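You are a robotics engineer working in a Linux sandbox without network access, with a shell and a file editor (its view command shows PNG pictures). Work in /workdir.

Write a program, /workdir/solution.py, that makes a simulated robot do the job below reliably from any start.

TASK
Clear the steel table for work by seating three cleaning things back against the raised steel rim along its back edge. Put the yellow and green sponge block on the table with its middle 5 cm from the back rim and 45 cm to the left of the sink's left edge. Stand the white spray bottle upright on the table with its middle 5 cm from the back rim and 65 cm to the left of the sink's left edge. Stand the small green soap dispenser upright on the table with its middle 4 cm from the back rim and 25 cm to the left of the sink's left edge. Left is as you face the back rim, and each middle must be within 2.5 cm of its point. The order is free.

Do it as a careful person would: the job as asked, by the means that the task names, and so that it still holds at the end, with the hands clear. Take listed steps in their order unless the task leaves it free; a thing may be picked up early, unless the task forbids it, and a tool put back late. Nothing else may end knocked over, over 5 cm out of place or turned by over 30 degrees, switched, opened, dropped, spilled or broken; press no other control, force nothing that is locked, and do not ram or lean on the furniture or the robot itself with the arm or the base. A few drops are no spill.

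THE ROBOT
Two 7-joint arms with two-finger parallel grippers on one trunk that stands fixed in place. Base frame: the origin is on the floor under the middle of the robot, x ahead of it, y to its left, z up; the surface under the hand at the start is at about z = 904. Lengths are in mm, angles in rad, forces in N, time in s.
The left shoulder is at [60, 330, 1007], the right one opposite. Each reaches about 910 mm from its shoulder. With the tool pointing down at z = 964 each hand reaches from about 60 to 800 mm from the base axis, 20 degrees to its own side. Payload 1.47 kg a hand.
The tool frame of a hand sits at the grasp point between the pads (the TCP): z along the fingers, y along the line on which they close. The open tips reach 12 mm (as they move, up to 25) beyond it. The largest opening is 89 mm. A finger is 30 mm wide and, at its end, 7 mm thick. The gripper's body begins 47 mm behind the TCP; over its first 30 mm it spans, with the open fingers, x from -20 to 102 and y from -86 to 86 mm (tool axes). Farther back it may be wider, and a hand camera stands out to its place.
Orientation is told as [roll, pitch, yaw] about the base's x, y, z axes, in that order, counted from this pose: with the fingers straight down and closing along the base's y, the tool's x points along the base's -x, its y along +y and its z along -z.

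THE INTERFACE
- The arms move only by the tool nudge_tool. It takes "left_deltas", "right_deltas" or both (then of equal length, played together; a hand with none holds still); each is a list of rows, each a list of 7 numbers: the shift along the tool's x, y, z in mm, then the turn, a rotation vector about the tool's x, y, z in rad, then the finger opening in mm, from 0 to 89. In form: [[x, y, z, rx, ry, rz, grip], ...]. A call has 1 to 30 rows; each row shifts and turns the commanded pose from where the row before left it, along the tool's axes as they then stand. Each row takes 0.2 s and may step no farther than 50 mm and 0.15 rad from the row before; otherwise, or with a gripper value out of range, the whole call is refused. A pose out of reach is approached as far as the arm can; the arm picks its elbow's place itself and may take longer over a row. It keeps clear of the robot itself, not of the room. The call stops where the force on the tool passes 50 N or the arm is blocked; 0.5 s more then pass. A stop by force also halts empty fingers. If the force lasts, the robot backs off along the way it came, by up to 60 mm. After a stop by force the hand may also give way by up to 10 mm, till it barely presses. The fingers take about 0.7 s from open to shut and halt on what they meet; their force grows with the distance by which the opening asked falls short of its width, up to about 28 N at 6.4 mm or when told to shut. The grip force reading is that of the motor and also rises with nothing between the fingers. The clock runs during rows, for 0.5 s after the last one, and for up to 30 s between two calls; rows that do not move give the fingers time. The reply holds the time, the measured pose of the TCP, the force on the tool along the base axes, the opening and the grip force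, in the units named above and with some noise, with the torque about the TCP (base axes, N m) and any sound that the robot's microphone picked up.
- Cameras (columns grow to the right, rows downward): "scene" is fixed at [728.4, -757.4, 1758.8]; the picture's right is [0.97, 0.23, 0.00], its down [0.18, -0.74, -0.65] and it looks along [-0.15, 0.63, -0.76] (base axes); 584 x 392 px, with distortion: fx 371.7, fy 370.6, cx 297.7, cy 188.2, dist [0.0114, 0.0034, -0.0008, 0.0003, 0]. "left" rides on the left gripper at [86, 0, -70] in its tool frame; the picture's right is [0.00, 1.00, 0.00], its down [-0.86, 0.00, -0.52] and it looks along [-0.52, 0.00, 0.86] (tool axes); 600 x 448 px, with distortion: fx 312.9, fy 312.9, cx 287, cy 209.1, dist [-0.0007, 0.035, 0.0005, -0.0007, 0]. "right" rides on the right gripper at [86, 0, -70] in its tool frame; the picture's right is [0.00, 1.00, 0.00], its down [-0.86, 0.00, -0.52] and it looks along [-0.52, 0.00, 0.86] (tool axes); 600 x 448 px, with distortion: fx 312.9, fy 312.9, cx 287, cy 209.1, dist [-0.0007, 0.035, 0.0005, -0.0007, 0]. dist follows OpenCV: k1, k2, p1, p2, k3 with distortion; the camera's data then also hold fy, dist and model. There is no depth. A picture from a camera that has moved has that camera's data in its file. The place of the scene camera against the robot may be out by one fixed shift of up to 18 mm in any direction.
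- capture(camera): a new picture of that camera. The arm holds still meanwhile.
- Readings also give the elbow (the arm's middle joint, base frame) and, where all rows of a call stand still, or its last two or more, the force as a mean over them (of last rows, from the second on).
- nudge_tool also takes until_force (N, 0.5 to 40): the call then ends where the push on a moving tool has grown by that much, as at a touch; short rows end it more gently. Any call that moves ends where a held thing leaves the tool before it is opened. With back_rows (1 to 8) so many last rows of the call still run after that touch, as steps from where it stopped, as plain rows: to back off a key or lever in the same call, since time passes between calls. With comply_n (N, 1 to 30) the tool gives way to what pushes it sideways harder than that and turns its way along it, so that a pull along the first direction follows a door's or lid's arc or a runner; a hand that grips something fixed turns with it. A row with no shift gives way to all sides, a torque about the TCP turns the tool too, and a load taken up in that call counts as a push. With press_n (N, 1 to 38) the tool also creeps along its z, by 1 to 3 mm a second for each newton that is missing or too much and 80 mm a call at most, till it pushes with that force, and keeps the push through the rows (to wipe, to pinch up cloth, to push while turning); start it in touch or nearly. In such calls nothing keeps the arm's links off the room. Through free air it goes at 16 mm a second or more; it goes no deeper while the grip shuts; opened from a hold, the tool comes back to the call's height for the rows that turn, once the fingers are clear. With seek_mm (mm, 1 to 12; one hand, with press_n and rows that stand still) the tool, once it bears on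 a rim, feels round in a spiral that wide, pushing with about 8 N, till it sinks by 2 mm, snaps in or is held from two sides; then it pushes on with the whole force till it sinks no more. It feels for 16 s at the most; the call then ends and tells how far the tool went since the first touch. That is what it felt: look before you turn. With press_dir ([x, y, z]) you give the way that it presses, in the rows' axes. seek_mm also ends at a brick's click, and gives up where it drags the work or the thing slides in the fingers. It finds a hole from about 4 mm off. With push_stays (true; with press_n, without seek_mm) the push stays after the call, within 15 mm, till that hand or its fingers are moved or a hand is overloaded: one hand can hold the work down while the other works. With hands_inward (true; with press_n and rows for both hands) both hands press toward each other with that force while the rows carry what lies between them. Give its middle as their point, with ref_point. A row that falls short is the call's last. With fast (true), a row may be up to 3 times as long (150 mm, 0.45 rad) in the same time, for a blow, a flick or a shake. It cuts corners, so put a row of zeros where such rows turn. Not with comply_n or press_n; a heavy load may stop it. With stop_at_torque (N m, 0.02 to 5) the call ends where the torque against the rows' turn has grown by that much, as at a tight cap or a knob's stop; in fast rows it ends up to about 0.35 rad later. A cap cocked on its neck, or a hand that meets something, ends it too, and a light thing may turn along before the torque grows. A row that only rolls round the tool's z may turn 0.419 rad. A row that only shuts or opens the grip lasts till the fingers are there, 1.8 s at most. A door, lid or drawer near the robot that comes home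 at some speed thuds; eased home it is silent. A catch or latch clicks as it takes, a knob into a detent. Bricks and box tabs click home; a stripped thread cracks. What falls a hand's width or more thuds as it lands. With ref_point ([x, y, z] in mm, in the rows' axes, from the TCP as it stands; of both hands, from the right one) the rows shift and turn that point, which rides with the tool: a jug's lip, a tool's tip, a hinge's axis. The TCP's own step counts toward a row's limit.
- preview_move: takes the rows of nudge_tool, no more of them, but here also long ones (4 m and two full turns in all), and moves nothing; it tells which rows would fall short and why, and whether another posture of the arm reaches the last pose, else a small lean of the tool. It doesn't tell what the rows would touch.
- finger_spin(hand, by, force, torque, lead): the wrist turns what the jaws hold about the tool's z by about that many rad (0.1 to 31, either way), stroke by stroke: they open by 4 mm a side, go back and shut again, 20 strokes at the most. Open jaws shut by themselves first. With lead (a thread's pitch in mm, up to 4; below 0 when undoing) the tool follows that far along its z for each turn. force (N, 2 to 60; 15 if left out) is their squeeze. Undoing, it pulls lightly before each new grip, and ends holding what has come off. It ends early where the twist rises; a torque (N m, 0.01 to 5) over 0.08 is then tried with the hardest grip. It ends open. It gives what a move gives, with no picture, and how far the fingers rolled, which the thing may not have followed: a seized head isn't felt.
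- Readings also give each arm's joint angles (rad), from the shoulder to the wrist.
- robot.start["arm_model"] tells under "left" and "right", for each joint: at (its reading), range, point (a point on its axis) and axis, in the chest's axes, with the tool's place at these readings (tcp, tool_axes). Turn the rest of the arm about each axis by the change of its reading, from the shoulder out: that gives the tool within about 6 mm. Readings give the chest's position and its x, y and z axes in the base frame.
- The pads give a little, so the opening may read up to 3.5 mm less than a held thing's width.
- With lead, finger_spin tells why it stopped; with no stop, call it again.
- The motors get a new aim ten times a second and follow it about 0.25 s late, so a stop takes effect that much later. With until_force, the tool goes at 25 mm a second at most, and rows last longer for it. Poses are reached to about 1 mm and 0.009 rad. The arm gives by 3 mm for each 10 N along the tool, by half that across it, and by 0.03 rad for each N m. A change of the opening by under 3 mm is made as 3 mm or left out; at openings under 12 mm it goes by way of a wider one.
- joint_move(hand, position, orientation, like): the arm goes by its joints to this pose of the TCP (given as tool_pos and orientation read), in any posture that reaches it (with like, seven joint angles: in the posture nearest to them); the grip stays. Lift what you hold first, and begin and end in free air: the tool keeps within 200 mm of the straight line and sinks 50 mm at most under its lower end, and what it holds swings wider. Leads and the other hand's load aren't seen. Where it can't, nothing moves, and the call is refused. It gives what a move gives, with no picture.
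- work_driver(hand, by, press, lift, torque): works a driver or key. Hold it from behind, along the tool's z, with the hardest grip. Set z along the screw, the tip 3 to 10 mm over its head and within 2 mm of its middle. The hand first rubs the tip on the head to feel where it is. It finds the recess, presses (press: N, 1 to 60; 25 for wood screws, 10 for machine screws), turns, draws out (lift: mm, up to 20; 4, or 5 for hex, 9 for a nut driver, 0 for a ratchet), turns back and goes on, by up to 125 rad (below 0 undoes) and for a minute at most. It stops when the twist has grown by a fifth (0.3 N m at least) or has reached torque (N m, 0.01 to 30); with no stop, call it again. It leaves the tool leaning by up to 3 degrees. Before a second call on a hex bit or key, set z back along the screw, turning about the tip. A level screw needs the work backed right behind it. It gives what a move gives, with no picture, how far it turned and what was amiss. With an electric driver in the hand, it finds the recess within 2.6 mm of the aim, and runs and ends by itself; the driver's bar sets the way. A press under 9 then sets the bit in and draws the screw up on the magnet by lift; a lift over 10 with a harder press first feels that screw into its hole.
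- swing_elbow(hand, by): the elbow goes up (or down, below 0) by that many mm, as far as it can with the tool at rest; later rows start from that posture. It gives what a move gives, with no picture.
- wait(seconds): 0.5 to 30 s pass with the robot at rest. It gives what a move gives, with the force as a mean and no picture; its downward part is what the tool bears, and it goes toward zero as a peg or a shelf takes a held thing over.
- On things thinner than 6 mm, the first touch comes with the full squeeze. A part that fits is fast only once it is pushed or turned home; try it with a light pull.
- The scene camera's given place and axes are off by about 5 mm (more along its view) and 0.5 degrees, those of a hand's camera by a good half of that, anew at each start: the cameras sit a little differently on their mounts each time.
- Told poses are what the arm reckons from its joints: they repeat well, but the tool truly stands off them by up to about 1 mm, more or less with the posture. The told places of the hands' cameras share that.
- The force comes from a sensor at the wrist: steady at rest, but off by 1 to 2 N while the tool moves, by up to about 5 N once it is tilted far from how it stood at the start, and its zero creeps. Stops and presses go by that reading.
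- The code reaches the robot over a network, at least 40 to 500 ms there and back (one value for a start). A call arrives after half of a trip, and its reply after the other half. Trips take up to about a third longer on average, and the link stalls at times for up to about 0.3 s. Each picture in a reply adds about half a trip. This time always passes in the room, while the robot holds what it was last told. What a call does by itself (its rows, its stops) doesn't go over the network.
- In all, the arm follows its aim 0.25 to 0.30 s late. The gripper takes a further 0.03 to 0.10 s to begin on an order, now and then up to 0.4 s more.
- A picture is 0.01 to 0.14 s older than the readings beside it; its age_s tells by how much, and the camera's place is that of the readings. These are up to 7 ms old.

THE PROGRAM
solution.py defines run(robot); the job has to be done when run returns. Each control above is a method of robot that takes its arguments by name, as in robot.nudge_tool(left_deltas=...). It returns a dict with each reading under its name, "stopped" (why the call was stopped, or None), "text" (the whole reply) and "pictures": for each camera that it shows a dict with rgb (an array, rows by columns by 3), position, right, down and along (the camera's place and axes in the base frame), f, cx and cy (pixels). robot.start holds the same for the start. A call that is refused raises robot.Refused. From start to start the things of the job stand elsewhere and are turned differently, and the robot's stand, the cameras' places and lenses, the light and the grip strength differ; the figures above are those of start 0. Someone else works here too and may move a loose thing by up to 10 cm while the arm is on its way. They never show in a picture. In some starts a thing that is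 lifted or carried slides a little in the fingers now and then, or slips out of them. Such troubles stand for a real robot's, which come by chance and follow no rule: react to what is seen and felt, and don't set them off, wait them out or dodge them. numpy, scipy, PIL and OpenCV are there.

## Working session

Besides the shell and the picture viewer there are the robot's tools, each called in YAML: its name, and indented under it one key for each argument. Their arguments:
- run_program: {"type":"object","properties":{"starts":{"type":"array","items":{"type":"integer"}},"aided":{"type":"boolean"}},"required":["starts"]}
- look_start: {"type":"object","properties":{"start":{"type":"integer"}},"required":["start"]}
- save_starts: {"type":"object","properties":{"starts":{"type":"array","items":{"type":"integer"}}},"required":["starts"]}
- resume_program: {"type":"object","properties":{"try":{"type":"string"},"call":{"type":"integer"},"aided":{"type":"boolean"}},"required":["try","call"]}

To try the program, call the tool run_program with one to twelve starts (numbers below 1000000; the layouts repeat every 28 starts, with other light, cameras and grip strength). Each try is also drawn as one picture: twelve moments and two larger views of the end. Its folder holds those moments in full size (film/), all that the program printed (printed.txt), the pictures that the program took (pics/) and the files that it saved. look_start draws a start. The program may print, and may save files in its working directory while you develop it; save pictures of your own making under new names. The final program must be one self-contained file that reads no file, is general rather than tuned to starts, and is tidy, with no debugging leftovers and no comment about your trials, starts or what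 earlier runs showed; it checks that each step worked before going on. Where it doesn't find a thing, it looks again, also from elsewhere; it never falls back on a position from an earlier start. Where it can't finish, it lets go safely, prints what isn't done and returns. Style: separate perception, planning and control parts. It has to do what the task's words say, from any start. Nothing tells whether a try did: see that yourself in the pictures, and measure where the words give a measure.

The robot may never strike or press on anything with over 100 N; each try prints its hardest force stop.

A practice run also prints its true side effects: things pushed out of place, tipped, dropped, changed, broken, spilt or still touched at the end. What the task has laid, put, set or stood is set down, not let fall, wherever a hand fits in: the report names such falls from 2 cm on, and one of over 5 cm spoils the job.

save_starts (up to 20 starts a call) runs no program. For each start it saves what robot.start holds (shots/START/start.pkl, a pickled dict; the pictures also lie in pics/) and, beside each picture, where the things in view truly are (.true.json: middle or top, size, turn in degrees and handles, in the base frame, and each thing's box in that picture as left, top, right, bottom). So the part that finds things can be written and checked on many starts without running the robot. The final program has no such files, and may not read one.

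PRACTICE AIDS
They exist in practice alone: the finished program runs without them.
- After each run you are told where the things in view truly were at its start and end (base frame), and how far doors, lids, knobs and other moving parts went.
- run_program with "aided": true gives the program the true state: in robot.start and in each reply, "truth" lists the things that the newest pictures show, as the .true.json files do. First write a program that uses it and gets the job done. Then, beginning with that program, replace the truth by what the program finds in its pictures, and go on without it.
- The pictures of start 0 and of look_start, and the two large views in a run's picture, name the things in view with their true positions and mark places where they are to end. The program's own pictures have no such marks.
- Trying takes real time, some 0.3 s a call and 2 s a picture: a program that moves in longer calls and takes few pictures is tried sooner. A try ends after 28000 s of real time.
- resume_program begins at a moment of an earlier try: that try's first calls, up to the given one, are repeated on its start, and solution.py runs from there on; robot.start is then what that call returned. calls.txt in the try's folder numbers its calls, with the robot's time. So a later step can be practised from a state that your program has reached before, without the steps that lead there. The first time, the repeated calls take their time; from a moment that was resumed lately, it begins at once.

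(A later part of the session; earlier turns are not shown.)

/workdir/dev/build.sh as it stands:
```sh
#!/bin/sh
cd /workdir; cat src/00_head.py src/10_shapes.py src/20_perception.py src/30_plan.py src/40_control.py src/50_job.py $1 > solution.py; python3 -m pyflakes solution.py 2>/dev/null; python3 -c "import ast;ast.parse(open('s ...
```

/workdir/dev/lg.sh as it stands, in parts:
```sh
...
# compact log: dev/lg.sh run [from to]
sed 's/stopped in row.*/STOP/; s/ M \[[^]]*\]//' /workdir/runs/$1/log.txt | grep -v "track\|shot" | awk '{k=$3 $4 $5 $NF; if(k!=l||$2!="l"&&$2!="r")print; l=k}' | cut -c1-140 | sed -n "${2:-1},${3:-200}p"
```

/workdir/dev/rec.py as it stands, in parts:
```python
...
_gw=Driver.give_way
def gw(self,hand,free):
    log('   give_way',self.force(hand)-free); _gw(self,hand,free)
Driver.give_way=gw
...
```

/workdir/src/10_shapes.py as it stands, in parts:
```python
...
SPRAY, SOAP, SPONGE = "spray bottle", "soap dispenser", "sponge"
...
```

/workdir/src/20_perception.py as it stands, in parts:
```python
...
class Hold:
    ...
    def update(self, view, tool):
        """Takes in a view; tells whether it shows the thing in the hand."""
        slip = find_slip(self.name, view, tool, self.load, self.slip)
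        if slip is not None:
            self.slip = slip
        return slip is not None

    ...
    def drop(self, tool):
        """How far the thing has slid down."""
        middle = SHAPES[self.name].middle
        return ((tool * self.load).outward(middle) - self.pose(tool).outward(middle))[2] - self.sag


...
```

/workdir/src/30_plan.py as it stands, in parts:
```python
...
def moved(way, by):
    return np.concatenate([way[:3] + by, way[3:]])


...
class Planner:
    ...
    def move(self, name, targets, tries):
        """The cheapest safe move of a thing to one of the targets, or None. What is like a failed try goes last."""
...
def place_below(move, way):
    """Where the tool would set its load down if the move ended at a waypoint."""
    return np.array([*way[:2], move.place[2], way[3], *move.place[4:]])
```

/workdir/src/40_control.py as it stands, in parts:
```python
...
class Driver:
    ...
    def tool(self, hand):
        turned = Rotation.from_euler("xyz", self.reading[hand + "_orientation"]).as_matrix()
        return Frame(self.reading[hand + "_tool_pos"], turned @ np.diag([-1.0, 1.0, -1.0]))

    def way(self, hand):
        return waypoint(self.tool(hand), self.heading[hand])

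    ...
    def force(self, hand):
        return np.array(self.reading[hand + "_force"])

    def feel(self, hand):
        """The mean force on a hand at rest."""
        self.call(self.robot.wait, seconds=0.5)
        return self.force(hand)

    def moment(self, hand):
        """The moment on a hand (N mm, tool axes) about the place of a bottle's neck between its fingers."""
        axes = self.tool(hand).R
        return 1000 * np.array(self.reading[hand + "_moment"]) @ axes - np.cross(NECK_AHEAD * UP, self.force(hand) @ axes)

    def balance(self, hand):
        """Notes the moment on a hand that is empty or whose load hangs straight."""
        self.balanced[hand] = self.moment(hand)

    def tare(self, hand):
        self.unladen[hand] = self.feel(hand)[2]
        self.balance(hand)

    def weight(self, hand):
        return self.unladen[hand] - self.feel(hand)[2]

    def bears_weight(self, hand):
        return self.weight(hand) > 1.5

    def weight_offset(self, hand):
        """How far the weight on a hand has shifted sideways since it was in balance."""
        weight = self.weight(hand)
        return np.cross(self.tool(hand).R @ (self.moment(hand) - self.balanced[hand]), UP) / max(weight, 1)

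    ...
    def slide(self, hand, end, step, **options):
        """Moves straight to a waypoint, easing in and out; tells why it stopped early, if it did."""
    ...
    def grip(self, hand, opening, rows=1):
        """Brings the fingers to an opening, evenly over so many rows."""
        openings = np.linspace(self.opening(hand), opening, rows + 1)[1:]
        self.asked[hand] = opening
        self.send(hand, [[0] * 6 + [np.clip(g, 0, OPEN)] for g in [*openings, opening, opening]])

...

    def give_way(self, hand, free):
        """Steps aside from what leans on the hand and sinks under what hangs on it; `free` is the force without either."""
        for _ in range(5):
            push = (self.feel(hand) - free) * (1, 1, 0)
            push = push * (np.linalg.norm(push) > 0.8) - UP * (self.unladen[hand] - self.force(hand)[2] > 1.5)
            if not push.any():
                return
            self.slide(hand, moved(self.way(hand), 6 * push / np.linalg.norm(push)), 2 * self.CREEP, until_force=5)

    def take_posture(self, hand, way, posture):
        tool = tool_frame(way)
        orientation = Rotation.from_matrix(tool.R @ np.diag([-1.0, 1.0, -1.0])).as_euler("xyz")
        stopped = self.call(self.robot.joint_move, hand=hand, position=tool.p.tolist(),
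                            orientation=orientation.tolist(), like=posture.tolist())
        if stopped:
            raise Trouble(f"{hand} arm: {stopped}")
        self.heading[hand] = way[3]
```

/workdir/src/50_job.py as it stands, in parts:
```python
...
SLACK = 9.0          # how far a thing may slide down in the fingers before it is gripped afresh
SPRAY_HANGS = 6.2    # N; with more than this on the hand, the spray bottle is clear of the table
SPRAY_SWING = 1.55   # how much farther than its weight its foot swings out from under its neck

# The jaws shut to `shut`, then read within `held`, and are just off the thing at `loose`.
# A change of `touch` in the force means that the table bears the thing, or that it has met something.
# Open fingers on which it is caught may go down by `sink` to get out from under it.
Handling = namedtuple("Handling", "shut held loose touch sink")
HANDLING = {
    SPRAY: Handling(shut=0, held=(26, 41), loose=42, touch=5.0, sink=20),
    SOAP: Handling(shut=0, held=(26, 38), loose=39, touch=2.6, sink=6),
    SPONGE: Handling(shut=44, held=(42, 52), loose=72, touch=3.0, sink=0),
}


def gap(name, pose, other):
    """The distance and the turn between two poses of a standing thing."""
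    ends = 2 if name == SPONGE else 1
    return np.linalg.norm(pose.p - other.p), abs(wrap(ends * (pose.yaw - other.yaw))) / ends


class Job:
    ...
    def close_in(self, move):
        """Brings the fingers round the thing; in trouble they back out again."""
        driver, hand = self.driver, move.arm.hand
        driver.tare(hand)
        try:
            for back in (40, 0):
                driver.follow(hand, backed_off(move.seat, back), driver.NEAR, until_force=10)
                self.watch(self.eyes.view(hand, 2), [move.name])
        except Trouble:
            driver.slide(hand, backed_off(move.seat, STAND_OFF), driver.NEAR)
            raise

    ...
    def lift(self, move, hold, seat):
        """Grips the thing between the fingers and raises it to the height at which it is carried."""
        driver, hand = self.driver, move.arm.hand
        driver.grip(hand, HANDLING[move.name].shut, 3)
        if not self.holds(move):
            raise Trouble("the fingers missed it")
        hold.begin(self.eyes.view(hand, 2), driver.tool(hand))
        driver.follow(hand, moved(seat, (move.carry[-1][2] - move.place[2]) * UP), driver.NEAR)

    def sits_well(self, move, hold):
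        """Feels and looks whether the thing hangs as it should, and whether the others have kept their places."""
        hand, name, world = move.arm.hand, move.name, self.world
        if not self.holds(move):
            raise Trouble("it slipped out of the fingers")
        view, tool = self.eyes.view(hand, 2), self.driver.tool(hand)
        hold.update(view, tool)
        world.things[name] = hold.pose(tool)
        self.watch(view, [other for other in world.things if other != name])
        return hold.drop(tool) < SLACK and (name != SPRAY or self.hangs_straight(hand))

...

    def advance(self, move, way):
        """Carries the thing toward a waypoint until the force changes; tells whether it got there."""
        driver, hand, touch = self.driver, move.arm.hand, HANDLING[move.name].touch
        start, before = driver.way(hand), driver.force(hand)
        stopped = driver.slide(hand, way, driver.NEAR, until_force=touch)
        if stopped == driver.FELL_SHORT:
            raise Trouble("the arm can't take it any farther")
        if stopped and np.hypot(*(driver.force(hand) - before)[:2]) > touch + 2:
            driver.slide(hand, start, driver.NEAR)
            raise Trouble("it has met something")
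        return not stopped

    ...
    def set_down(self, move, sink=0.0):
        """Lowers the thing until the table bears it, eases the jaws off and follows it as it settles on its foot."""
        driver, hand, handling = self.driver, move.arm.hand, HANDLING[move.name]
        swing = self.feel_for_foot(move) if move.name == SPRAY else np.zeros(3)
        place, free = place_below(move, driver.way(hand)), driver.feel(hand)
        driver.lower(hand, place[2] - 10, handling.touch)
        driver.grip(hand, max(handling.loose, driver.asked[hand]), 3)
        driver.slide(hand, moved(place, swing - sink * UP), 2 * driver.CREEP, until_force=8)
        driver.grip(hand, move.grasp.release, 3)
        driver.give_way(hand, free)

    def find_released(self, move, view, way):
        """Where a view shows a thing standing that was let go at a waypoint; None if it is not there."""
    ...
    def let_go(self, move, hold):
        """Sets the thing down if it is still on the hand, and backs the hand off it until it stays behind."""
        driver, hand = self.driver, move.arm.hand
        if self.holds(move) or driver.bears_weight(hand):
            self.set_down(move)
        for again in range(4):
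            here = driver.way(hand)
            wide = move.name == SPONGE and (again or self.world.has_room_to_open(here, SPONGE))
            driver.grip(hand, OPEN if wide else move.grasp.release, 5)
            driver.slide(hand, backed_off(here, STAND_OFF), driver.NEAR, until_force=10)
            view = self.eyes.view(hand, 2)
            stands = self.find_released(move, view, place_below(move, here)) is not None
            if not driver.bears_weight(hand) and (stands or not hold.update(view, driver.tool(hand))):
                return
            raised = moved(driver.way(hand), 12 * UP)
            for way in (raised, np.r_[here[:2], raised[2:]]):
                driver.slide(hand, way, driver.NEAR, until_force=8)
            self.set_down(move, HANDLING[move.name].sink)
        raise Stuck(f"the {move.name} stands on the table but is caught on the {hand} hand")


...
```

run_program:
  starts: [71,72,73,74,75,76,77,78,79,80,81,82]
  aided: true

```text
start 71: the program ran to its end; ended at 557 s after 259 calls; force stops 0; side effects: none; picture: runs/027_start71/film.png
truly, at the start (base frame, mm): sponge middle [756.0, -153.0, 920.0]; steel table top top [590.0, -20.0, 904.0], turned -90.0 degrees; spray bottle middle [434.0, 0.0, 1039.0], turned -90.0 degrees; soap dispenser middle [464.0, -442.0, 972.0], turned -90.0 degrees; spray bottle trigger middle [434.0, 37.0, 1129.0], turned to -0.0 degrees (shut 0.0, open 20.0); red jar lid middle [498.0, 141.0, 907.0], turned -90.0 degrees; soap dispenser pump middle [464.0, -432.0, 1062.0], slid to -0.0 (shut 0.0, open 13.0)
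truly, at the end (base frame, mm): sponge middle [874.0, -35.0, 920.0]; steel table top top [590.0, -20.0, 904.0], turned -90.0 degrees; spray bottle middle [877.0, 163.0, 1039.0], turned -133.0 degrees; soap dispenser middle [890.0, -240.0, 972.0], turned -96.0 degrees; soap dispenser pump middle [891.0, -230.0, 1062.0], slid to -0.0 (shut 0.0, open 13.0); spray bottle trigger middle [902.0, 190.0, 1129.0], turned to -0.0 degrees (shut 0.0, open 20.0); red jar lid middle [498.0, 141.0, 907.0], turned -90.0 degrees; sink plug middle [811.0, 387.0, 918.0], turned -90.0 degrees
truly, parts that move: spray bottle trigger turns from 0 (shut) to 20 (open) degrees: -0 at the start, -0 to -0 on the way, -0 at the end; soap dispenser pump slides from 0 (shut) to 13 (open) mm: -0 at the start, -0 to -0 on the way, -0 at the end; tap spout turns from 0 (shut) to 140 (open) degrees: 0 at the start, 0 to 0 on the way, 0 at the end
Giving up: the sponge stands on the table but is caught on the right hand.

start 72: the program ran to its end; ended at 350 s after 165 calls; force stops 0; side effects: none; picture: runs/027_start72/film.png
truly, at the start (base frame, mm): sponge middle [497.0, 27.0, 920.0]; steel table top top [490.0, -70.0, 904.0], turned -90.0 degrees; spray bottle middle [513.0, 162.0, 1039.0], turned -90.0 degrees; soap dispenser middle [425.0, -114.0, 972.0], turned -90.0 degrees; spray bottle trigger middle [513.0, 199.0, 1129.0], turned to -0.0 degrees (shut 0.0, open 20.0); soap dispenser pump middle [425.0, -104.0, 1062.0], slid to -0.0 (shut 0.0, open 13.0); red jar lid middle [280.0, 250.0, 907.0], turned -90.0 degrees
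truly, at the end (base frame, mm): sponge middle [770.0, -88.0, 920.0]; steel table top top [490.0, -70.0, 904.0], turned -90.0 degrees; spray bottle middle [779.0, 112.0, 1039.0], turned -110.0 degrees; soap dispenser middle [787.0, -291.0, 972.0], turned -120.0 degrees
truly, parts that move: spray bottle trigger turns from 0 (shut) to 20 (open) degrees: -0 at the start, -0 to -0 on the way, -0 at the end; soap dispenser pump slides from 0 (shut) to 13 (open) mm: -0 at the start, -0 to -0 on the way, -0 at the end

start 73: the program ran to its end; ended at 337 s after 165 calls; force stops 0; side effects: none; picture: runs/027_start73/film.png
truly, at the start (base frame, mm): sponge middle [559.0, -76.0, 920.0]; steel table top top [490.0, -20.0, 904.0], turned -90.0 degrees; spray bottle middle [559.0, 94.0, 1039.0], turned -90.0 degrees; soap dispenser middle [418.0, -447.0, 972.0], turned -90.0 degrees; spray bottle trigger middle [559.0, 130.0, 1129.0], turned to -0.0 degrees (shut 0.0, open 20.0); soap dispenser pump middle [418.0, -437.0, 1062.0], slid to -0.0 (shut 0.0, open 13.0); red jar lid middle [398.0, 143.0, 907.0], turned -90.0 degrees
truly, at the end (base frame, mm): sponge middle [773.0, -39.0, 920.0]; steel table top top [490.0, -20.0, 904.0], turned -90.0 degrees; spray bottle middle [781.0, 158.0, 1039.0], turned -91.0 degrees; soap dispenser middle [792.0, -240.0, 972.0], turned -91.0 degrees
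truly, parts that move: spray bottle trigger turns from 0 (shut) to 20 (open) degrees: -0 at the start, -0 to -0 on the way, -0 at the end; soap dispenser pump slides from 0 (shut) to 13 (open) mm: -0 at the start, -0 to -0 on the way, -0 at the end; tap spout turns from 0 (shut) to 140 (open) degrees: 0 at the start, 0 to 0 on the way, 0 at the end; tap lever turns from 0 (shut) to 42 (open) degrees: 0 at the start, 0 to 0 on the way, 0 at the end; tap temperature knob turns from 0 (shut) to 90 (open) degrees: -0 at the start, -0 to -0 on the way, -0 at the end

start 74: the program ran to its end; ended at 350 s after 173 calls; force stops 0; side effects: none; picture: runs/027_start74/film.png
truly, at the start (base frame, mm): sponge middle [442.0, -176.0, 920.0]; steel table top top [540.0, -70.0, 904.0], turned -90.0 degrees; spray bottle middle [396.0, 72.0, 1039.0], turned -90.0 degrees; soap dispenser middle [592.0, -298.0, 972.0], turned -90.0 degrees; spray bottle trigger middle [396.0, 109.0, 1129.0], turned to -0.0 degrees (shut 0.0, open 20.0); red jar lid middle [384.0, 250.0, 907.0], turned -90.0 degrees; soap dispenser pump middle [592.0, -288.0, 1062.0], slid to -0.0 (shut 0.0, open 13.0)
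truly, at the end (base frame, mm): sponge middle [825.0, -90.0, 920.0]; steel table top top [540.0, -70.0, 904.0], turned -90.0 degrees; spray bottle middle [832.0, 110.0, 1039.0], turned -118.0 degrees; soap dispenser middle [842.0, -291.0, 972.0], turned -93.0 degrees
truly, parts that move: spray bottle trigger turns from 0 (shut) to 20 (open) degrees: -0 at the start, -0 to -0 on the way, -0 at the end; soap dispenser pump slides from 0 (shut) to 13 (open) mm: -0 at the start, -0 to -0 on the way, -0 at the end; tap spout turns from 0 (shut) to 140 (open) degrees: 0 at the start, 0 to 0 on the way, 0 at the end

start 75: the program ran to its end; ended at 447 s after 196 calls; force stops 0; side effects: none; picture: runs/027_start75/film.png
truly, at the start (base frame, mm): sponge middle [220.0, 163.0, 920.0]; steel table top top [490.0, 330.0, 904.0], turned -90.0 degrees; spray bottle middle [281.0, 572.0, 1039.0], turned -90.0 degrees; soap dispenser middle [354.0, 80.0, 972.0], turned -90.0 degrees; soap dispenser pump middle [354.0, 90.0, 1062.0], slid to -0.0 (shut 0.0, open 13.0); spray bottle trigger middle [281.0, 608.0, 1129.0], turned to -0.0 degrees (shut 0.0, open 20.0); red jar lid middle [398.0, 512.0, 907.0], turned -90.0 degrees; tap spout middle [632.0, -364.0, 1200.0], turned to 0.0 degrees (shut 0.0, open 140.0)
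truly, at the end (base frame, mm): sponge middle [772.0, 309.0, 920.0]; steel table top top [490.0, 330.0, 904.0], turned -90.0 degrees; spray bottle middle [774.0, 508.0, 1039.0], turned -140.0 degrees; soap dispenser middle [788.0, 113.0, 972.0], turned -96.0 degrees; tap spout middle [632.0, -364.0, 1200.0], turned to 0.0 degrees (shut 0.0, open 140.0); soap bottle cap middle [445.0, -580.0, 1156.0], turned -78.0 degrees; soap bottle flip lid middle [452.0, -615.0, 1165.0], turned to 152.0 degrees (shut 0.0, open 165.0)
truly, parts that move: soap dispenser pump slides from 0 (shut) to 13 (open) mm: -0 at the start, -0 to -0 on the way, -0 at the end; spray bottle trigger turns from 0 (shut) to 20 (open) degrees: -0 at the start, -0 to -0 on the way, -0 at the end; tap spout turns from 0 (shut) to 140 (open) degrees: 0 at the start, 0 to 0 on the way, 0 at the end; soap bottle flip lid turns from 0 (shut) to 165 (open) degrees: 152 at the start, 152 to 152 on the way, 152 at the end; can opener head slides from 0 (shut) to 100 (open) mm: -0 at the start, -0 to -0 on the way, -0 at the end; can opener crank turns from 0 (shut) to 360 (open) degrees: 0 at the start, 0 to 0 on the way, 0 at the end

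start 76: the program ran to its end; ended at 336 s after 183 calls; force stops 0; side effects: none; picture: runs/027_start76/film.png
truly, at the start (base frame, mm): sponge middle [227.0, 142.0, 920.0]; steel table top top [490.0, 130.0, 904.0], turned -90.0 degrees; spray bottle middle [466.0, 172.0, 1039.0], turned -90.0 degrees; soap dispenser middle [325.0, -63.0, 972.0], turned -90.0 degrees; spray bottle trigger middle [466.0, 209.0, 1129.0], turned to -0.0 degrees (shut 0.0, open 20.0); soap dispenser pump middle [325.0, -53.0, 1062.0], slid to -0.0 (shut 0.0, open 13.0); red jar lid middle [329.0, 450.0, 907.0], turned -90.0 degrees
truly, at the end (base frame, mm): sponge middle [773.0, 104.0, 920.0]; steel table top top [490.0, 130.0, 904.0], turned -90.0 degrees; spray bottle middle [780.0, 302.0, 1039.0], turned -95.0 degrees; soap dispenser middle [793.0, -93.0, 972.0], turned -87.0 degrees; tap spout middle [632.0, -564.0, 1200.0], turned to 0.0 degrees (shut 0.0, open 140.0)
truly, parts that move: spray bottle trigger turns from 0 (shut) to 20 (open) degrees: -0 at the start, -0 to -0 on the way, -0 at the end; soap dispenser pump slides from 0 (shut) to 13 (open) mm: -0 at the start, -0 to -0 on the way, -0 at the end; tap spout turns from 0 (shut) to 140 (open) degrees: 0 at the start, 0 to 0 on the way, 0 at the end

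start 77: the program ran to its end; ended at 318 s after 170 calls; force stops 0; side effects: none; picture: runs/027_start77/film.png
truly, at the start (base frame, mm): sponge middle [601.0, -54.0, 920.0]; steel table top top [490.0, -70.0, 904.0], turned -90.0 degrees; spray bottle middle [576.0, 368.0, 1039.0], turned -90.0 degrees; soap dispenser middle [367.0, -80.0, 972.0], turned -90.0 degrees; soap dispenser pump middle [367.0, -70.0, 1062.0], slid to -0.0 (shut 0.0, open 13.0); spray bottle trigger middle [576.0, 405.0, 1129.0], turned to -0.0 degrees (shut 0.0, open 20.0)
truly, at the end (base frame, mm): sponge middle [769.0, -84.0, 920.0]; steel table top top [490.0, -70.0, 904.0], turned -90.0 degrees; spray bottle middle [780.0, 113.0, 1039.0], turned -91.0 degrees; soap dispenser middle [786.0, -284.0, 972.0], turned -91.0 degrees
truly, parts that move: soap dispenser pump slides from 0 (shut) to 13 (open) mm: -0 at the start, -0 to -0 on the way, -0 at the end; spray bottle trigger turns from 0 (shut) to 20 (open) degrees: -0 at the start, -0 to -0 on the way, -0 at the end; tea box lid turns from 0 (shut) to 105 (open) degrees: 2.9 at the start, 2.9 to 2.9 on the way, 2.9 at the end

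start 78: the program ran to its end; ended at 354 s after 178 calls; force stops 0; side effects: none; picture: runs/027_start78/film.png
truly, at the start (base frame, mm): sponge middle [428.0, -172.0, 920.0]; steel table top top [590.0, -70.0, 904.0], turned -90.0 degrees; spray bottle middle [493.0, 76.0, 1039.0], turned -90.0 degrees; soap dispenser middle [522.0, -216.0, 972.0], turned -90.0 degrees; spray bottle trigger middle [493.0, 113.0, 1129.0], turned to -0.0 degrees (shut 0.0, open 20.0); soap dispenser pump middle [522.0, -206.0, 1062.0], slid to -0.0 (shut 0.0, open 13.0); red jar lid middle [304.0, 250.0, 907.0], turned -90.0 degrees
truly, at the end (base frame, mm): sponge middle [872.0, -90.0, 920.0]; steel table top top [590.0, -70.0, 904.0], turned -90.0 degrees; spray bottle middle [878.0, 110.0, 1039.0], turned -110.0 degrees; soap dispenser middle [890.0, -291.0, 972.0], turned -122.0 degrees
truly, parts that move: spray bottle trigger turns from 0 (shut) to 20 (open) degrees: -0 at the start, -0 to -0 on the way, -0 at the end; soap dispenser pump slides from 0 (shut) to 13 (open) mm: -0 at the start, -0 to -0 on the way, -0 at the end

start 79: the program ran to its end; ended at 314 s after 183 calls; force stops 0; side effects: none; picture: runs/027_start79/film.png
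truly, at the start (base frame, mm): sponge middle [316.0, 136.0, 920.0]; steel table top top [490.0, -70.0, 904.0], turned -90.0 degrees; spray bottle middle [499.0, 350.0, 1039.0], turned -90.0 degrees; soap dispenser middle [291.0, -182.0, 972.0], turned -90.0 degrees; soap dispenser pump middle [291.0, -172.0, 1062.0], slid to -0.0 (shut 0.0, open 13.0); spray bottle trigger middle [499.0, 386.0, 1129.0], turned to -0.0 degrees (shut 0.0, open 20.0); red jar lid middle [398.0, 285.0, 907.0], turned -90.0 degrees
truly, at the end (base frame, mm): sponge middle [775.0, -87.0, 920.0]; steel table top top [490.0, -70.0, 904.0], turned -90.0 degrees; spray bottle middle [781.0, 110.0, 1039.0], turned -100.0 degrees; soap dispenser middle [793.0, -286.0, 972.0], turned 101.0 degrees
truly, parts that move: soap dispenser pump slides from 0 (shut) to 13 (open) mm: -0 at the start, -0 to -0 on the way, -0 at the end; spray bottle trigger turns from 0 (shut) to 20 (open) degrees: -0 at the start, -0 to -0 on the way, -0 at the end; tea box lid turns from 0 (shut) to 105 (open) degrees: 2.9 at the start, 2.9 to 2.9 on the way, 2.9 at the end; can opener head slides from 0 (shut) to 100 (open) mm: -0 at the start, -0 to -0 on the way, -0 at the end

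start 80: the program ran to its end; ended at 365 s after 181 calls; force stops 0; side effects: none; picture: runs/027_start80/film.png
truly, at the start (base frame, mm): sponge middle [442.0, -296.0, 920.0]; steel table top top [490.0, -70.0, 904.0], turned -90.0 degrees; spray bottle middle [618.0, -36.0, 1039.0], turned -90.0 degrees; soap dispenser middle [703.0, -259.0, 972.0], turned -90.0 degrees; spray bottle trigger middle [618.0, 0.0, 1129.0], turned to -0.0 degrees (shut 0.0, open 20.0); red jar lid middle [446.0, 250.0, 907.0], turned -90.0 degrees; soap dispenser pump middle [703.0, -249.0, 1062.0], slid to -0.0 (shut 0.0, open 13.0)
truly, at the end (base frame, mm): sponge middle [773.0, -89.0, 920.0]; steel table top top [490.0, -70.0, 904.0], turned -90.0 degrees; spray bottle middle [779.0, 108.0, 1039.0], turned -88.0 degrees; soap dispenser middle [791.0, -291.0, 972.0], turned -87.0 degrees
truly, parts that move: spray bottle trigger turns from 0 (shut) to 20 (open) degrees: -0 at the start, -0 to -0 on the way, -0 at the end; soap dispenser pump slides from 0 (shut) to 13 (open) mm: -0 at the start, -0 to -0 on the way, -0 at the end; tap spout turns from 0 (shut) to 140 (open) degrees: 0 at the start, 0 to 0 on the way, 0 at the end

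start 81: the program ran to its end; ended at 328 s after 172 calls; force stops 0; side effects: none; picture: runs/027_start81/film.png
truly, at the start (base frame, mm): sponge middle [598.0, -69.0, 920.0]; steel table top top [540.0, 80.0, 904.0], turned -90.0 degrees; spray bottle middle [677.0, 110.0, 1039.0], turned -90.0 degrees; soap dispenser middle [322.0, -75.0, 972.0], turned -90.0 degrees; soap dispenser pump middle [322.0, -65.0, 1062.0], slid to -0.0 (shut 0.0, open 13.0); red jar lid middle [448.0, 349.0, 907.0], turned -90.0 degrees; spray bottle trigger middle [677.0, 147.0, 1129.0], turned to -0.0 degrees (shut 0.0, open 20.0)
truly, at the end (base frame, mm): sponge middle [823.0, 65.0, 920.0]; steel table top top [540.0, 80.0, 904.0], turned -90.0 degrees; spray bottle middle [832.0, 265.0, 1039.0], turned -89.0 degrees; soap dispenser middle [840.0, -135.0, 972.0], turned -91.0 degrees
truly, parts that move: soap dispenser pump slides from 0 (shut) to 13 (open) mm: -0 at the start, -0 to -0 on the way, -0 at the end; spray bottle trigger turns from 0 (shut) to 20 (open) degrees: -0 at the start, -0 to -0 on the way, -0 at the end; tap spout turns from 0 (shut) to 140 (open) degrees: 0 at the start, 0 to 0 on the way, 0 at the end; tap lever turns from 0 (shut) to 42 (open) degrees: 0 at the start, 0 to 0 on the way, 0 at the end

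start 82: the program ran to its end; ended at 352 s after 170 calls; force stops 0; side effects: none; picture: runs/027_start82/film.png
truly, at the start (base frame, mm): sponge middle [558.0, 37.0, 920.0]; steel table top top [490.0, -20.0, 904.0], turned -90.0 degrees; spray bottle middle [449.0, -58.0, 1039.0], turned -90.0 degrees; soap dispenser middle [425.0, -209.0, 972.0], turned -90.0 degrees; spray bottle trigger middle [449.0, -21.0, 1129.0], turned to -0.0 degrees (shut 0.0, open 20.0); soap dispenser pump middle [425.0, -199.0, 1062.0], slid to -0.0 (shut 0.0, open 13.0); red jar lid middle [333.0, 300.0, 907.0], turned -90.0 degrees
truly, at the end (base frame, mm): sponge middle [772.0, -42.0, 920.0]; steel table top top [490.0, -20.0, 904.0], turned -90.0 degrees; spray bottle middle [781.0, 156.0, 1039.0], turned -100.0 degrees; soap dispenser middle [790.0, -245.0, 972.0], turned -120.0 degrees
truly, parts that move: spray bottle trigger turns from 0 (shut) to 20 (open) degrees: -0 at the start, -0 to -0 on the way, -0 at the end; soap dispenser pump slides from 0 (shut) to 13 (open) mm: -0 at the start, -0 to -0 on the way, -0 at the end; tap spout turns from 0 (shut) to 140 (open) degrees: 0 at the start, 0 to 0 on the way, 0 at the end
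```

```bash
cd /workdir && python3 dev/ev.py 'runs/027*'; grep -c "TRUTH CHANGE" runs/027*/log.txt | tr '\n' ' '; awk '/^MOVE spo/{p=1} p' runs/027_start71/log.txt | sed 's/stopped in row.*/STOP/; s/ M \[[^]]*\]//' | cut -c1-130 | head -100
```

```text
027_start71 spr 4 soa 0 spo 8 push [0.6, 0.4, 0.2, 0.7, 0.4, 0.4, 0.2] moves 3 reseat 0 [slide soa 6] maxtilt 1
      PRINT Giving up: the sponge stands on the table but is caught on the right hand.
027_start72 spr 2 soa 3 spo 10 push [0.2, 0.2, 0.4] moves 3 reseat 0 maxtilt 1
027_start73 spr 2 soa 2 spo 7 push [1.7, 0.4, 0.1] moves 3 reseat 0 maxtilt 0
027_start74 spr 2 soa 2 spo 5 push [0.3, 0.3, 0.2] moves 3 reseat 0 maxtilt 1
027_start75 spr 6 soa 4 spo 8 push [0.2, 0.3, 0.4] moves 3 reseat 0 maxtilt 1
027_start76 spr 8 soa 4 spo 9 push [0.3, 0.2, 0.8] moves 3 reseat 0 maxtilt 1
027_start77 spr 3 soa 7 spo 13 push [0.0, 0.0, 0.2] moves 3 reseat 0 [slide soa 5] maxtilt 1
027_start78 spr 2 soa 1 spo 8 push [0.2, 0.3, 0.4] moves 3 reseat 0 maxtilt 1
027_start79 spr 1 soa 5 spo 6 push [0.4, 0.4, 0.0] moves 3 reseat 0 maxtilt 1
027_start80 spr 2 soa 1 spo 7 push [0.1, 0.4, 0.4] moves 3 reseat 0 maxtilt 1
027_start81 spr 5 soa 5 spo 9 push [0.3, 0.1, 0.2] moves 3 reseat 0 maxtilt 1
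027_start82 spr 4 soa 5 spo 8 push [0.3, 0.2, 0.2] moves 3 reseat 0 maxtilt 1
runs/027_start71/log.txt:0 runs/027_start72/log.txt:0 runs/027_start73/log.txt:0 runs/027_start74/log.txt:0 runs/027_start75/log.txt:0 runs/027_start76/log.txt:0 runs/027_start77/log.txt:0 runs/027_start78/log.txt:0 runs/027_start79/log.txt:0 runs/027_start80/log.txt:0 runs/027_start81/log.txt:0 runs/027_start82/log.txt:0 MOVE sponge right seat [ 754.5 -174.   933. ] [80.  0. 56.] place [851.  -37.2 933. ] [ 0.  0. 56.] miss 7
    294.8 r [672.5, -251.5, 1243.0] F [-0.3, 2.4, 0.3] g 88.4 0.1 ([756.0, -153.0, 920.0], None, None)
      shot 43 right approach
        track spo [0.5 2.9] 0
        track soa [-0.5  3.6] 1
        track spr [  0.4 -18.6] -35
    300.2 r [695.9, -249.3, 1156.1] F [0.1, 3.0, 0.0] g 88.4 0.1 ([756.0, -153.0, 920.0], None, None)
      shot 44 right approach
        track spo [0.3 2.6] 0
        track soa [-1.1  3. ] -1
    305.7 r [718.8, -246.4, 1068.3] F [-0.1, 2.7, 0.2] g 88.4 0.0 ([756.0, -153.0, 920.0], None, None)
      shot 45 right approach
        track spo [-0.4  2.5] 0
        track soa [-1.1  3. ] -1
    311.4 r [743.2, -243.3, 980.7] F [-0.3, 2.5, 0.1] g 88.4 0.0 ([756.0, -153.0, 920.0], None, None)
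      shot 46 right approach
        track spo [0.2 2.9] 0
        track soa [-3.6  4.1] -14
    313.5 r [743.1, -243.2, 980.5] F [-0.3, 2.2, 0.0] g 88.4 0.0 ([756.0, -153.0, 920.0], None, None)
    316.4 r [746.3, -205.0, 955.5] F [-0.4, 2.9, 0.0] g 88.4 0.0 ([756.0, -153.0, 920.0], None, None)
      shot 47 right take
        track spo [0.6 1.6] 0
    319.8 r [751.7, -172.4, 933.0] F [-0.3, 2.1, 0.1] g 88.4 0.0 ([756.0, -153.0, 920.0], None, None)
      shot 48 right take
        track spo [0.4 1. ] 0
    322.8 r [752.0, -173.1, 934.9] F [-0.7, 1.9, 2.7] g 46.0 7.1 ([754.0, -148.0, 920.0], None, None)
      shot 49 right carry
        slip [-5.1  7.1  6.   3.  12. ] true rel [ 1.6 -2.3 29.1] None
    325.2 r [752.3, -171.7, 949.0] F [-0.6, 2.0, 0.1] g 45.6 5.5 ([755.0, -146.0, 932.0], None, None)
      shot 50 right carry
        slip [-5.1  7.1  4.5  4.5 12. ] true rel [ 0.3 -1.9 30.9] None
    330.6 r [778.6, -104.4, 951.5] F [1.7, 0.7, -1.6] g 45.6 6.1 ([798.0, -86.0, 933.0], None, None) STOP
      shot 51 right carry
        slip [-5.1  7.1  4.5  6.  12. ] true rel [ 0.4 -1.5 31.9] None
      shot 52 right carry
        slip [-5.1  8.1  3.7  5.2 12. ] true rel [ 0.4 -1.5 31.9] None
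    336.9 r [806.6, -37.1, 950.8] F [3.1, -1.1, -2.2] g 45.6 5.6 ([833.0, -36.0, 933.0], None, None)
      shot 53 right carry
        slip [-4.1  8.1  2.2  5.2 12. ] true rel [-0.2 -1.2 31.8] None
    340.9 r [851.5, -37.5, 950.5] F [2.8, -1.1, -2.5] g 45.6 5.6 ([878.0, -36.0, 932.0], None, None)
      shot 54 right carry
        slip [-5.1  8.1  3.   5.2 12. ] true rel [-1.  -1.6 31.5] None
SET_DOWN
    343.3 r [851.4, -37.5, 950.3] F [2.7, -1.0, -2.6] g 45.6 6.0 ([877.0, -36.0, 932.0], None, None)
    347.6 r [851.3, -37.3, 936.0] F [3.4, -1.2, -0.5] g 45.6 6.5 ([878.0, -36.0, 921.0], None, None) STOP
    350.7 r [851.2, -37.8, 935.3] F [2.8, -0.6, -2.6] g 72.4 0.0 ([874.0, -35.0, 920.0], None, None)
    351.8 r [852.0, -37.5, 933.6] F [2.8, -1.0, -2.0] g 72.4 0.1 ([874.0, -35.0, 920.0], None, None)
    353.7 r [852.0, -37.4, 933.2] F [2.9, -1.0, -2.2] g 81.6 0.0 ([874.0, -35.0, 920.0], None, None)
   give_way [0.2 0.  0.4]
    355.1 r [852.0, -37.4, 933.2] F [2.8, -1.2, -2.2] g 81.6 0.0 ([874.0, -35.0, 920.0], None, None)
    356.6 r [851.6, -38.2, 926.6] F [3.1, -1.0, -2.7] g 81.6 0.0 ([874.0, -35.0, 920.0], None, None)
    357.9 r [851.5, -37.9, 927.1] F [3.0, -1.1, -2.6] g 81.6 0.0 ([874.0, -35.0, 920.0], None, None)
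    359.4 r [851.2, -37.6, 924.3] F [2.6, -1.3, 1.1] g 82.0 0.6 ([874.0, -35.0, 920.0], None, None)
    360.8 r [851.2, -37.6, 924.3] F [2.5, -1.5, 1.0] g 82.0 0.5 ([874.0, -35.0, 920.0], None, None)
    363.1 r [851.4, -37.2, 922.8] F [3.1, -1.5, 0.6] g 88.0 0.9 ([874.0, -35.0, 920.0], None, None)
    367.6 r [780.5, -37.8, 970.6] F [2.9, -0.5, -2.1] g 88.0 0.1 ([874.0, -35.0, 920.0], None, None)
      shot 55 right let_go
        track spo [2.4 0.5] 0
    369.6 r [780.7, -37.4, 970.0] F [3.0, -1.1, -2.6] g 88.0 0.0 ([874.0, -35.0, 920.0], None, None)
    370.9 r [780.6, -37.0, 982.4] F [2.8, -1.1, -2.8] g 88.0 0.0 ([874.0, -35.0, 920.0], None, None)
    374.9 r [851.1, -37.7, 981.5] F [3.2, -0.7, -2.9] g 88.0 0.0 ([874.0, -35.0, 920.0], None, None)
SET_DOWN
    376.2 r [850.9, -37.6, 981.6] F [3.4, -0.6, -2.6] g 88.0 0.1 ([874.0, -35.0, 920.0], None, None)
    382.3 r [851.1, -38.1, 950.8] F [2.7, -1.0, -2.3] g 88.0 0.0 ([874.0, -35.0, 920.0], None, None)
    388.2 r [852.1, -37.6, 923.0] F [3.2, -1.2, -1.1] g 88.0 0.0 ([874.0, -35.0, 920.0], None, None)
    390.1 r [852.1, -37.6, 923.0] F [3.5, -0.8, -0.5] g 88.0 0.5 ([874.0, -35.0, 920.0], None, None)
    392.4 r [851.4, -37.9, 933.0] F [3.1, -1.0, -2.2] g 88.0 0.0 ([874.0, -35.0, 920.0], None, None)
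    394.5 r [851.4, -38.1, 932.7] F [3.1, -1.2, -2.6] g 80.9 0.2 ([874.0, -35.0, 920.0], None, None)
   give_way [-0.3 -0.6  0. ]
    395.9 r [851.4, -38.0, 932.7] F [3.1, -1.1, -2.3] g 80.9 0.1 ([874.0, -35.0, 920.0], None, None)
    397.4 r [851.2, -37.8, 926.6] F [2.9, -0.8, -2.3] g 80.9 0.0 ([874.0, -35.0, 920.0], None, None)
    398.7 r [851.3, -37.8, 926.6] F [3.1, -0.9, -2.4] g 80.9 0.1 ([874.0, -35.0, 920.0], None, None)
    400.2 r [851.3, -37.7, 924.6] F [2.1, -1.8, 2.3] g 80.9 0.4 ([874.0, -35.0, 920.0], None, None)
    401.6 r [851.3, -37.7, 924.6] F [2.0, -1.5, 2.3] g 80.9 0.1 ([874.0, -35.0, 920.0], None, None)
    403.1 r [846.9, -39.8, 924.6] F [5.2, -0.3, 1.6] g 80.9 0.4 ([874.0, -35.0, 920.0], None, None)
    404.4 r [846.8, -39.8, 924.6] F [5.3, -0.2, 1.5] g 80.9 0.4 ([874.0, -35.0, 920.0], None, None)
    406.1 r [849.1, -40.4, 924.6] F [3.6, -1.1, -1.9] g 80.9 0.2 ([874.0, -35.0, 920.0], None, None) STOP
    407.5 r [849.0, -40.0, 924.6] F [3.3, -1.3, -1.9] g 80.9 0.1 ([874.0, -35.0, 920.0], None, None)
    409.1 r [848.8, -39.7, 924.7] F [3.3, -0.7, -1.5] g 80.9 0.3 ([874.0, -35.0, 920.0], None, None) STOP
    411.4 r [850.0, -39.8, 924.5] F [3.1, -0.9, -2.5] g 88.8 0.0 ([874.0, -35.0, 920.0], None, None)
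    416.0 r [778.1, -39.3, 971.5] F [3.3, -1.1, -2.6] g 88.8 0.1 ([874.0, -35.0, 920.0], None, None)
      shot 56 right let_go
        track spo [2.5 0.2] 0
    417.9 r [778.2, -39.4, 971.3] F [3.3, -1.3, -2.6] g 88.8 0.0 ([874.0, -35.0, 920.0], None, None)
    419.3 r [778.4, -39.7, 983.9] F [3.0, -1.0, -2.2] g 88.8 0.1 ([874.0, -35.0, 920.0], None, None)
    423.2 r [848.5, -39.8, 983.2] F [2.9, -0.3, -2.6] g 88.8 0.0 ([874.0, -35.0, 920.0], None, None)
SET_DOWN
    424.6 r [848.3, -39.5, 983.3] F [2.9, -0.4, -2.9] g 88.8 0.0 ([874.0, -35.0, 920.0], None, None)
    430.9 r [848.9, -39.4, 951.8] F [2.8, -1.1, -2.4] g 88.8 0.0 ([874.0, -35.0, 920.0], None, None)
    437.0 r [848.8, -39.9, 922.9] F [3.2, -0.9, -0.8] g 88.8 0.3 ([874.0, -35.0, 920.0], None, None)
    438.9 r [848.8, -39.9, 922.9] F [3.8, -0.9, 0.0] g 88.8 0.5 ([874.0, -35.0, 920.0], None, None)
    441.2 r [848.9, -40.5, 932.0] F [2.9, -0.5, -2.4] g 88.8 0.0 ([874.0, -35.0, 920.0], None, None)
    443.6 r [848.7, -40.2, 932.3] F [3.2, -0.7, -2.5] g 80.9 0.1 ([874.0, -35.0, 920.0], None, None)
   give_way [ 0.3 -0.3  0.4]
    445.0 r [848.7, -40.1, 932.3] F [3.1, -0.6, -2.7] g 80.9 0.1 ([874.0, -35.0, 920.0], None, None)
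    446.5 r [848.4, -40.1, 926.1] F [3.0, -0.2, -2.9] g 80.9 0.0 ([874.0, -35.0, 920.0], None, None)
    447.8 r [848.4, -40.0, 926.3] F [2.9, -0.3, -2.8] g 80.9 0.1 ([874.0, -35.0, 920.0], None, None)
    449.3 r [848.8, -40.0, 924.5] F [2.0, -1.5, 1.2] g 80.9 0.5 ([874.0, -35.0, 920.0], None, None)
    450.6 r [848.8, -40.0, 924.5] F [1.9, -1.6, 1.2] g 80.9 0.2 ([874.0, -35.0, 920.0], None, None)
    452.7 r [845.1, -42.3, 924.5] F [3.4, -0.9, -1.4] g 80.9 0.6 ([874.0, -35.0, 920.0], None, None) STOP
```

```bash
cd /workdir && python3 - <<'E'
p='src/40_control.py'; s=open(p).read()
old=s[s.index('    def balance(self, hand):'):s.index('    def weight(self, hand):')]
new='''    def tare(self, hand, weight=0.0):
        """Zeroes the wrist sensor, which drifts as the hand turns, while a known weight hangs straight from it."""
        self.unladen[hand] = self.feel(hand)[2] + weight
        self.balanced[hand] = self.moment(hand)

'''
s=s.replace(old,new)
s=s.replace("has shifted sideways since it was in balance","has shifted sideways since the last tare")
old=s[s.index('    def give_way(self'):s.index('    def take_posture')]
new='''    def give_way(self, hand, free, floor):
        """Steps aside until the sideways force is `free` again, and down to `floor` at most while it bears weight."""
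        for _ in range(5):
            sink, here = self.bears_weight(hand), self.way(hand)
            push = (self.force(hand) - free) * (1, 1, 0)
            step = 6 * push / np.linalg.norm(push) if np.linalg.norm(push) > 0.8 else np.zeros(3)
            step[2] = -sink * np.clip(here[2] - floor, 0, 6)
            if np.linalg.norm(step) < 2:
                return
            self.slide(hand, moved(here, step), 2 * self.CREEP, until_force=5)

'''
s=s.replace(old,new)
open(p,'w').write(s)

p='src/50_job.py'; s=open(p).read()
old=s[s.index('# The jaws shut to'):s.index('def gap(')]
new='''# The jaws shut to `shut`, then read within `held`, and are just off the thing at `loose`.
# A change of `touch` in the force means that the table bears the thing, or that it has met something.
# Open fingers on which it is caught may go down by `sink` to get out from under it. Its `weight` is in N.
Handling = namedtuple("Handling", "shut held loose touch sink weight")
HANDLING = {
    SPRAY: Handling(shut=0, held=(26, 41), loose=42, touch=5.0, sink=20, weight=7.9),
    SOAP: Handling(shut=0, held=(26, 38), loose=39, touch=2.6, sink=6, weight=2.7),
    SPONGE: Handling(shut=44, held=(42, 52), loose=72, touch=3.0, sink=0, weight=0.2),
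}


'''
s=s.replace(old,new)
old=s[s.index('        return hold.drop(tool) < SLACK and'):s.index('    def advance(')]
new='''        askew = name == SPRAY and (self.driver.weight(hand) < SPRAY_HANGS or self.swing(hand).any())
        if askew or hold.drop(tool) > SLACK:
            return False
        self.driver.tare(hand, HANDLING[name].weight)
        return True

    def swing(self, hand):
        """How far the hanging spray bottle's foot has swung out, as it does when its head comes down on a finger."""
        swing = SPRAY_SWING * self.driver.weight_offset(hand)
        length = np.linalg.norm(swing)
        return swing * min(1, 70 / length) if length > 22 else np.zeros(3)

'''
s=s.replace(old,new)
s=s.replace("driver.give_way(hand, free)","driver.give_way(hand, free, place[2] - handling.sink)")
s=s.replace('''        driver.tare(hand)
        try:
            for back''','''        try:
            for back''')
s=s.replace('''        driver.grip(hand, HANDLING[move.name].shut, 3)
''','''        driver.tare(hand)
        driver.grip(hand, HANDLING[move.name].shut, 3)
''')
s=s.replace('''            stands = self.find_released(move, view, place_below(move, here)) is not None
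            if not driver.bears_weight(hand) and (stands or not hold.update(view, driver.tool(hand))):
                return
''','''            stands = self.find_released(move, view, place_below(move, here)) is not None
            if stands or not (driver.bears_weight(hand) or hold.update(view, driver.tool(hand))):
                return
''')
open(p,'w').write(s)
p='dev/rec.py'; s=open(p).read()
s=s.replace("def gw(self,hand,free):","def gw(self,hand,free,floor):").replace("_gw(self,hand,free)","_gw(self,hand,free,floor)")
open(p,'w').write(s)
E
dev/build.sh dev/rec.py; sed -n '/def close_in/,$p' src/50_job.py
```

```text
1647 solution.py
    def close_in(self, move):
        """Brings the fingers round the thing; in trouble they back out again."""
        driver, hand = self.driver, move.arm.hand
        try:
            for back in (40, 0):
                driver.follow(hand, backed_off(move.seat, back), driver.NEAR, until_force=10)
                self.watch(self.eyes.view(hand, 2), [move.name])
        except Trouble:
            driver.slide(hand, backed_off(move.seat, STAND_OFF), driver.NEAR)
            raise

    def carry(self, move):
        """Takes the thing to its place in short legs; whenever it has slipped, it is set down and gripped afresh."""
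        hold = Hold(move.name, move.grasp.load)
        legs = [way for start, end in zip(move.carry, move.carry[1:]) for way in between(start, end, 80, 0.7)]
        try:
            self.lift(move, hold, move.seat)
            for _ in range(len(legs) + HITCHES):
                if not self.sits_well(move, hold):
                    self.lift(move, hold, self.seat_anew(move))
                    legs = legs or move.carry[-1:]
                elif not legs:
                    return
                elif self.advance(move, legs[0]):
                    legs = legs[1:]
            raise Trouble("it keeps slipping or sticking")
        finally:
            self.let_go(move, hold)

    def holds(self, move):
        low, high = HANDLING[move.name].held
        return low < self.driver.opening(move.arm.hand) < high and self.driver.squeeze(move.arm.hand) > 2.5

    def lift(self, move, hold, seat):
        """Grips the thing between the fingers and raises it to the height at which it is carried."""
        driver, hand = self.driver, move.arm.hand
        driver.tare(hand)
        driver.grip(hand, HANDLING[move.name].shut, 3)
        if not self.holds(move):
            raise Trouble("the fingers missed it")
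        hold.begin(self.eyes.view(hand, 2), driver.tool(hand))
        driver.follow(hand, moved(seat, (move.carry[-1][2] - move.place[2]) * UP), driver.NEAR)

    def sits_well(self, move, hold):
        """Feels and looks whether the thing hangs as it should, and whether the others have kept their places."""
        hand, name, world = move.arm.hand, move.name, self.world
        if not self.holds(move):
            raise Trouble("it slipped out of the fingers")
        view, tool = self.eyes.view(hand, 2), self.driver.tool(hand)
        hold.update(view, tool)
        world.things[name] = hold.pose(tool)
        self.watch(view, [other for other in world.things if other != name])
        askew = name == SPRAY and (self.driver.weight(hand) < SPRAY_HANGS or self.swing(hand).any())
        if askew or hold.drop(tool) > SLACK:
            return False
        self.driver.tare(hand, HANDLING[name].weight)
        return True

    def swing(self, hand):
        """How far the hanging spray bottle's foot has swung out, as it does when its head comes down on a finger."""
        swing = SPRAY_SWING * self.driver.weight_offset(hand)
        length = np.linalg.norm(swing)
        return swing * min(1, 70 / length) if length > 22 else np.zeros(3)

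    def advance(self, move, way):
        """Carries the thing toward a waypoint until the force changes; tells whether it got there."""
        driver, hand, touch = self.driver, move.arm.hand, HANDLING[move.name].touch
        start, before = driver.way(hand), driver.force(hand)
        stopped = driver.slide(hand, way, driver.NEAR, until_force=touch)
        if stopped == driver.FELL_SHORT:
            raise Trouble("the arm can't take it any farther")
        if stopped and np.hypot(*(driver.force(hand) - before)[:2]) > touch + 2:
            driver.slide(hand, start, driver.NEAR)
            raise Trouble("it has met something")
        return not stopped

    def feel_for_foot(self, move):
        """The swing of the spray bottle's foot; if it rests on the table, it is raised clear to feel that."""
        driver, hand = self.driver, move.arm.hand
        weight = driver.weight(hand)
        if weight < SPRAY_HANGS and (weight > 1.5 or self.holds(move)):
            driver.slide(hand, moved(driver.way(hand), 15 * UP), driver.NEAR)
            weight = driver.weight(hand)
        return self.swing(hand) if weight >= SPRAY_HANGS else np.zeros(3)

    def set_down(self, move, sink=0.0):
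        """Lowers the thing until the table bears it, eases the jaws off and follows it as it settles on its foot."""
        driver, hand, handling = self.driver, move.arm.hand, HANDLING[move.name]
        swing = self.feel_for_foot(move) if move.name == SPRAY else np.zeros(3)
        place, free = place_below(move, driver.way(hand)), driver.feel(hand)
        driver.lower(hand, place[2] - 10, handling.touch)
        driver.grip(hand, max(handling.loose, driver.asked[hand]), 3)
        driver.slide(hand, moved(place, swing - sink * UP), 2 * driver.CREEP, until_force=8)
        driver.grip(hand, move.grasp.release, 3)
        driver.give_way(hand, free, place[2] - handling.sink)

    def find_released(self, move, view, way):
        """Where a view shows a thing standing that was let go at a waypoint; None if it is not there."""
        world, pose = self.world, tool_frame(way) * move.grasp.load
        expected = world.things[move.name] = on_table(*pose.p[:2], pose.yaw)
        seen = track(move.name, [view], world.things, world.bench)
        if seen is None or np.linalg.norm(seen.p - expected.p) > 35:
            return None
        world.things[move.name] = seen
        return moved(way, seen.p - expected.p)

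    def seat_anew(self, move):
        """Sets the thing down and brings the opened fingers to their seat on it, wherever it has come to stand."""
        driver, hand = self.driver, move.arm.hand
        self.set_down(move)
        seat = self.find_released(move, self.eyes.view(hand, 2), place_below(move, driver.way(hand)))
        if seat is None:
            raise Trouble("it does not stand where it was set down")
        driver.follow(hand, seat, driver.NEAR, until_force=8)
        return seat

    def let_go(self, move, hold):
        """Sets the thing down if it is still on the hand, and backs the hand off it until it stays behind."""
        driver, hand = self.driver, move.arm.hand
        if self.holds(move) or driver.bears_weight(hand):
            self.set_down(move)
        for again in range(4):
            here = driver.way(hand)
            wide = move.name == SPONGE and (again or self.world.has_room_to_open(here, SPONGE))
            driver.grip(hand, OPEN if wide else move.grasp.release, 5)
            driver.slide(hand, backed_off(here, STAND_OFF), driver.NEAR, until_force=10)
            view = self.eyes.view(hand, 2)
            stands = self.find_released(move, view, place_below(move, here)) is not None
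            if stands or not (driver.bears_weight(hand) or hold.update(view, driver.tool(hand))):
                return
            raised = moved(driver.way(hand), 12 * UP)
            for way in (raised, np.r_[here[:2], raised[2:]]):
                driver.slide(hand, way, driver.NEAR, until_force=8)
            self.set_down(move, HANDLING[move.name].sink)
        raise Stuck(f"the {move.name} stands on the table but is caught on the {hand} hand")


def run(robot):
    job = Job(robot)
    try:
        job.run()
    except (Trouble, Stuck) as trouble:
        print(f"Giving up: {trouble}.")
    job.report()
```

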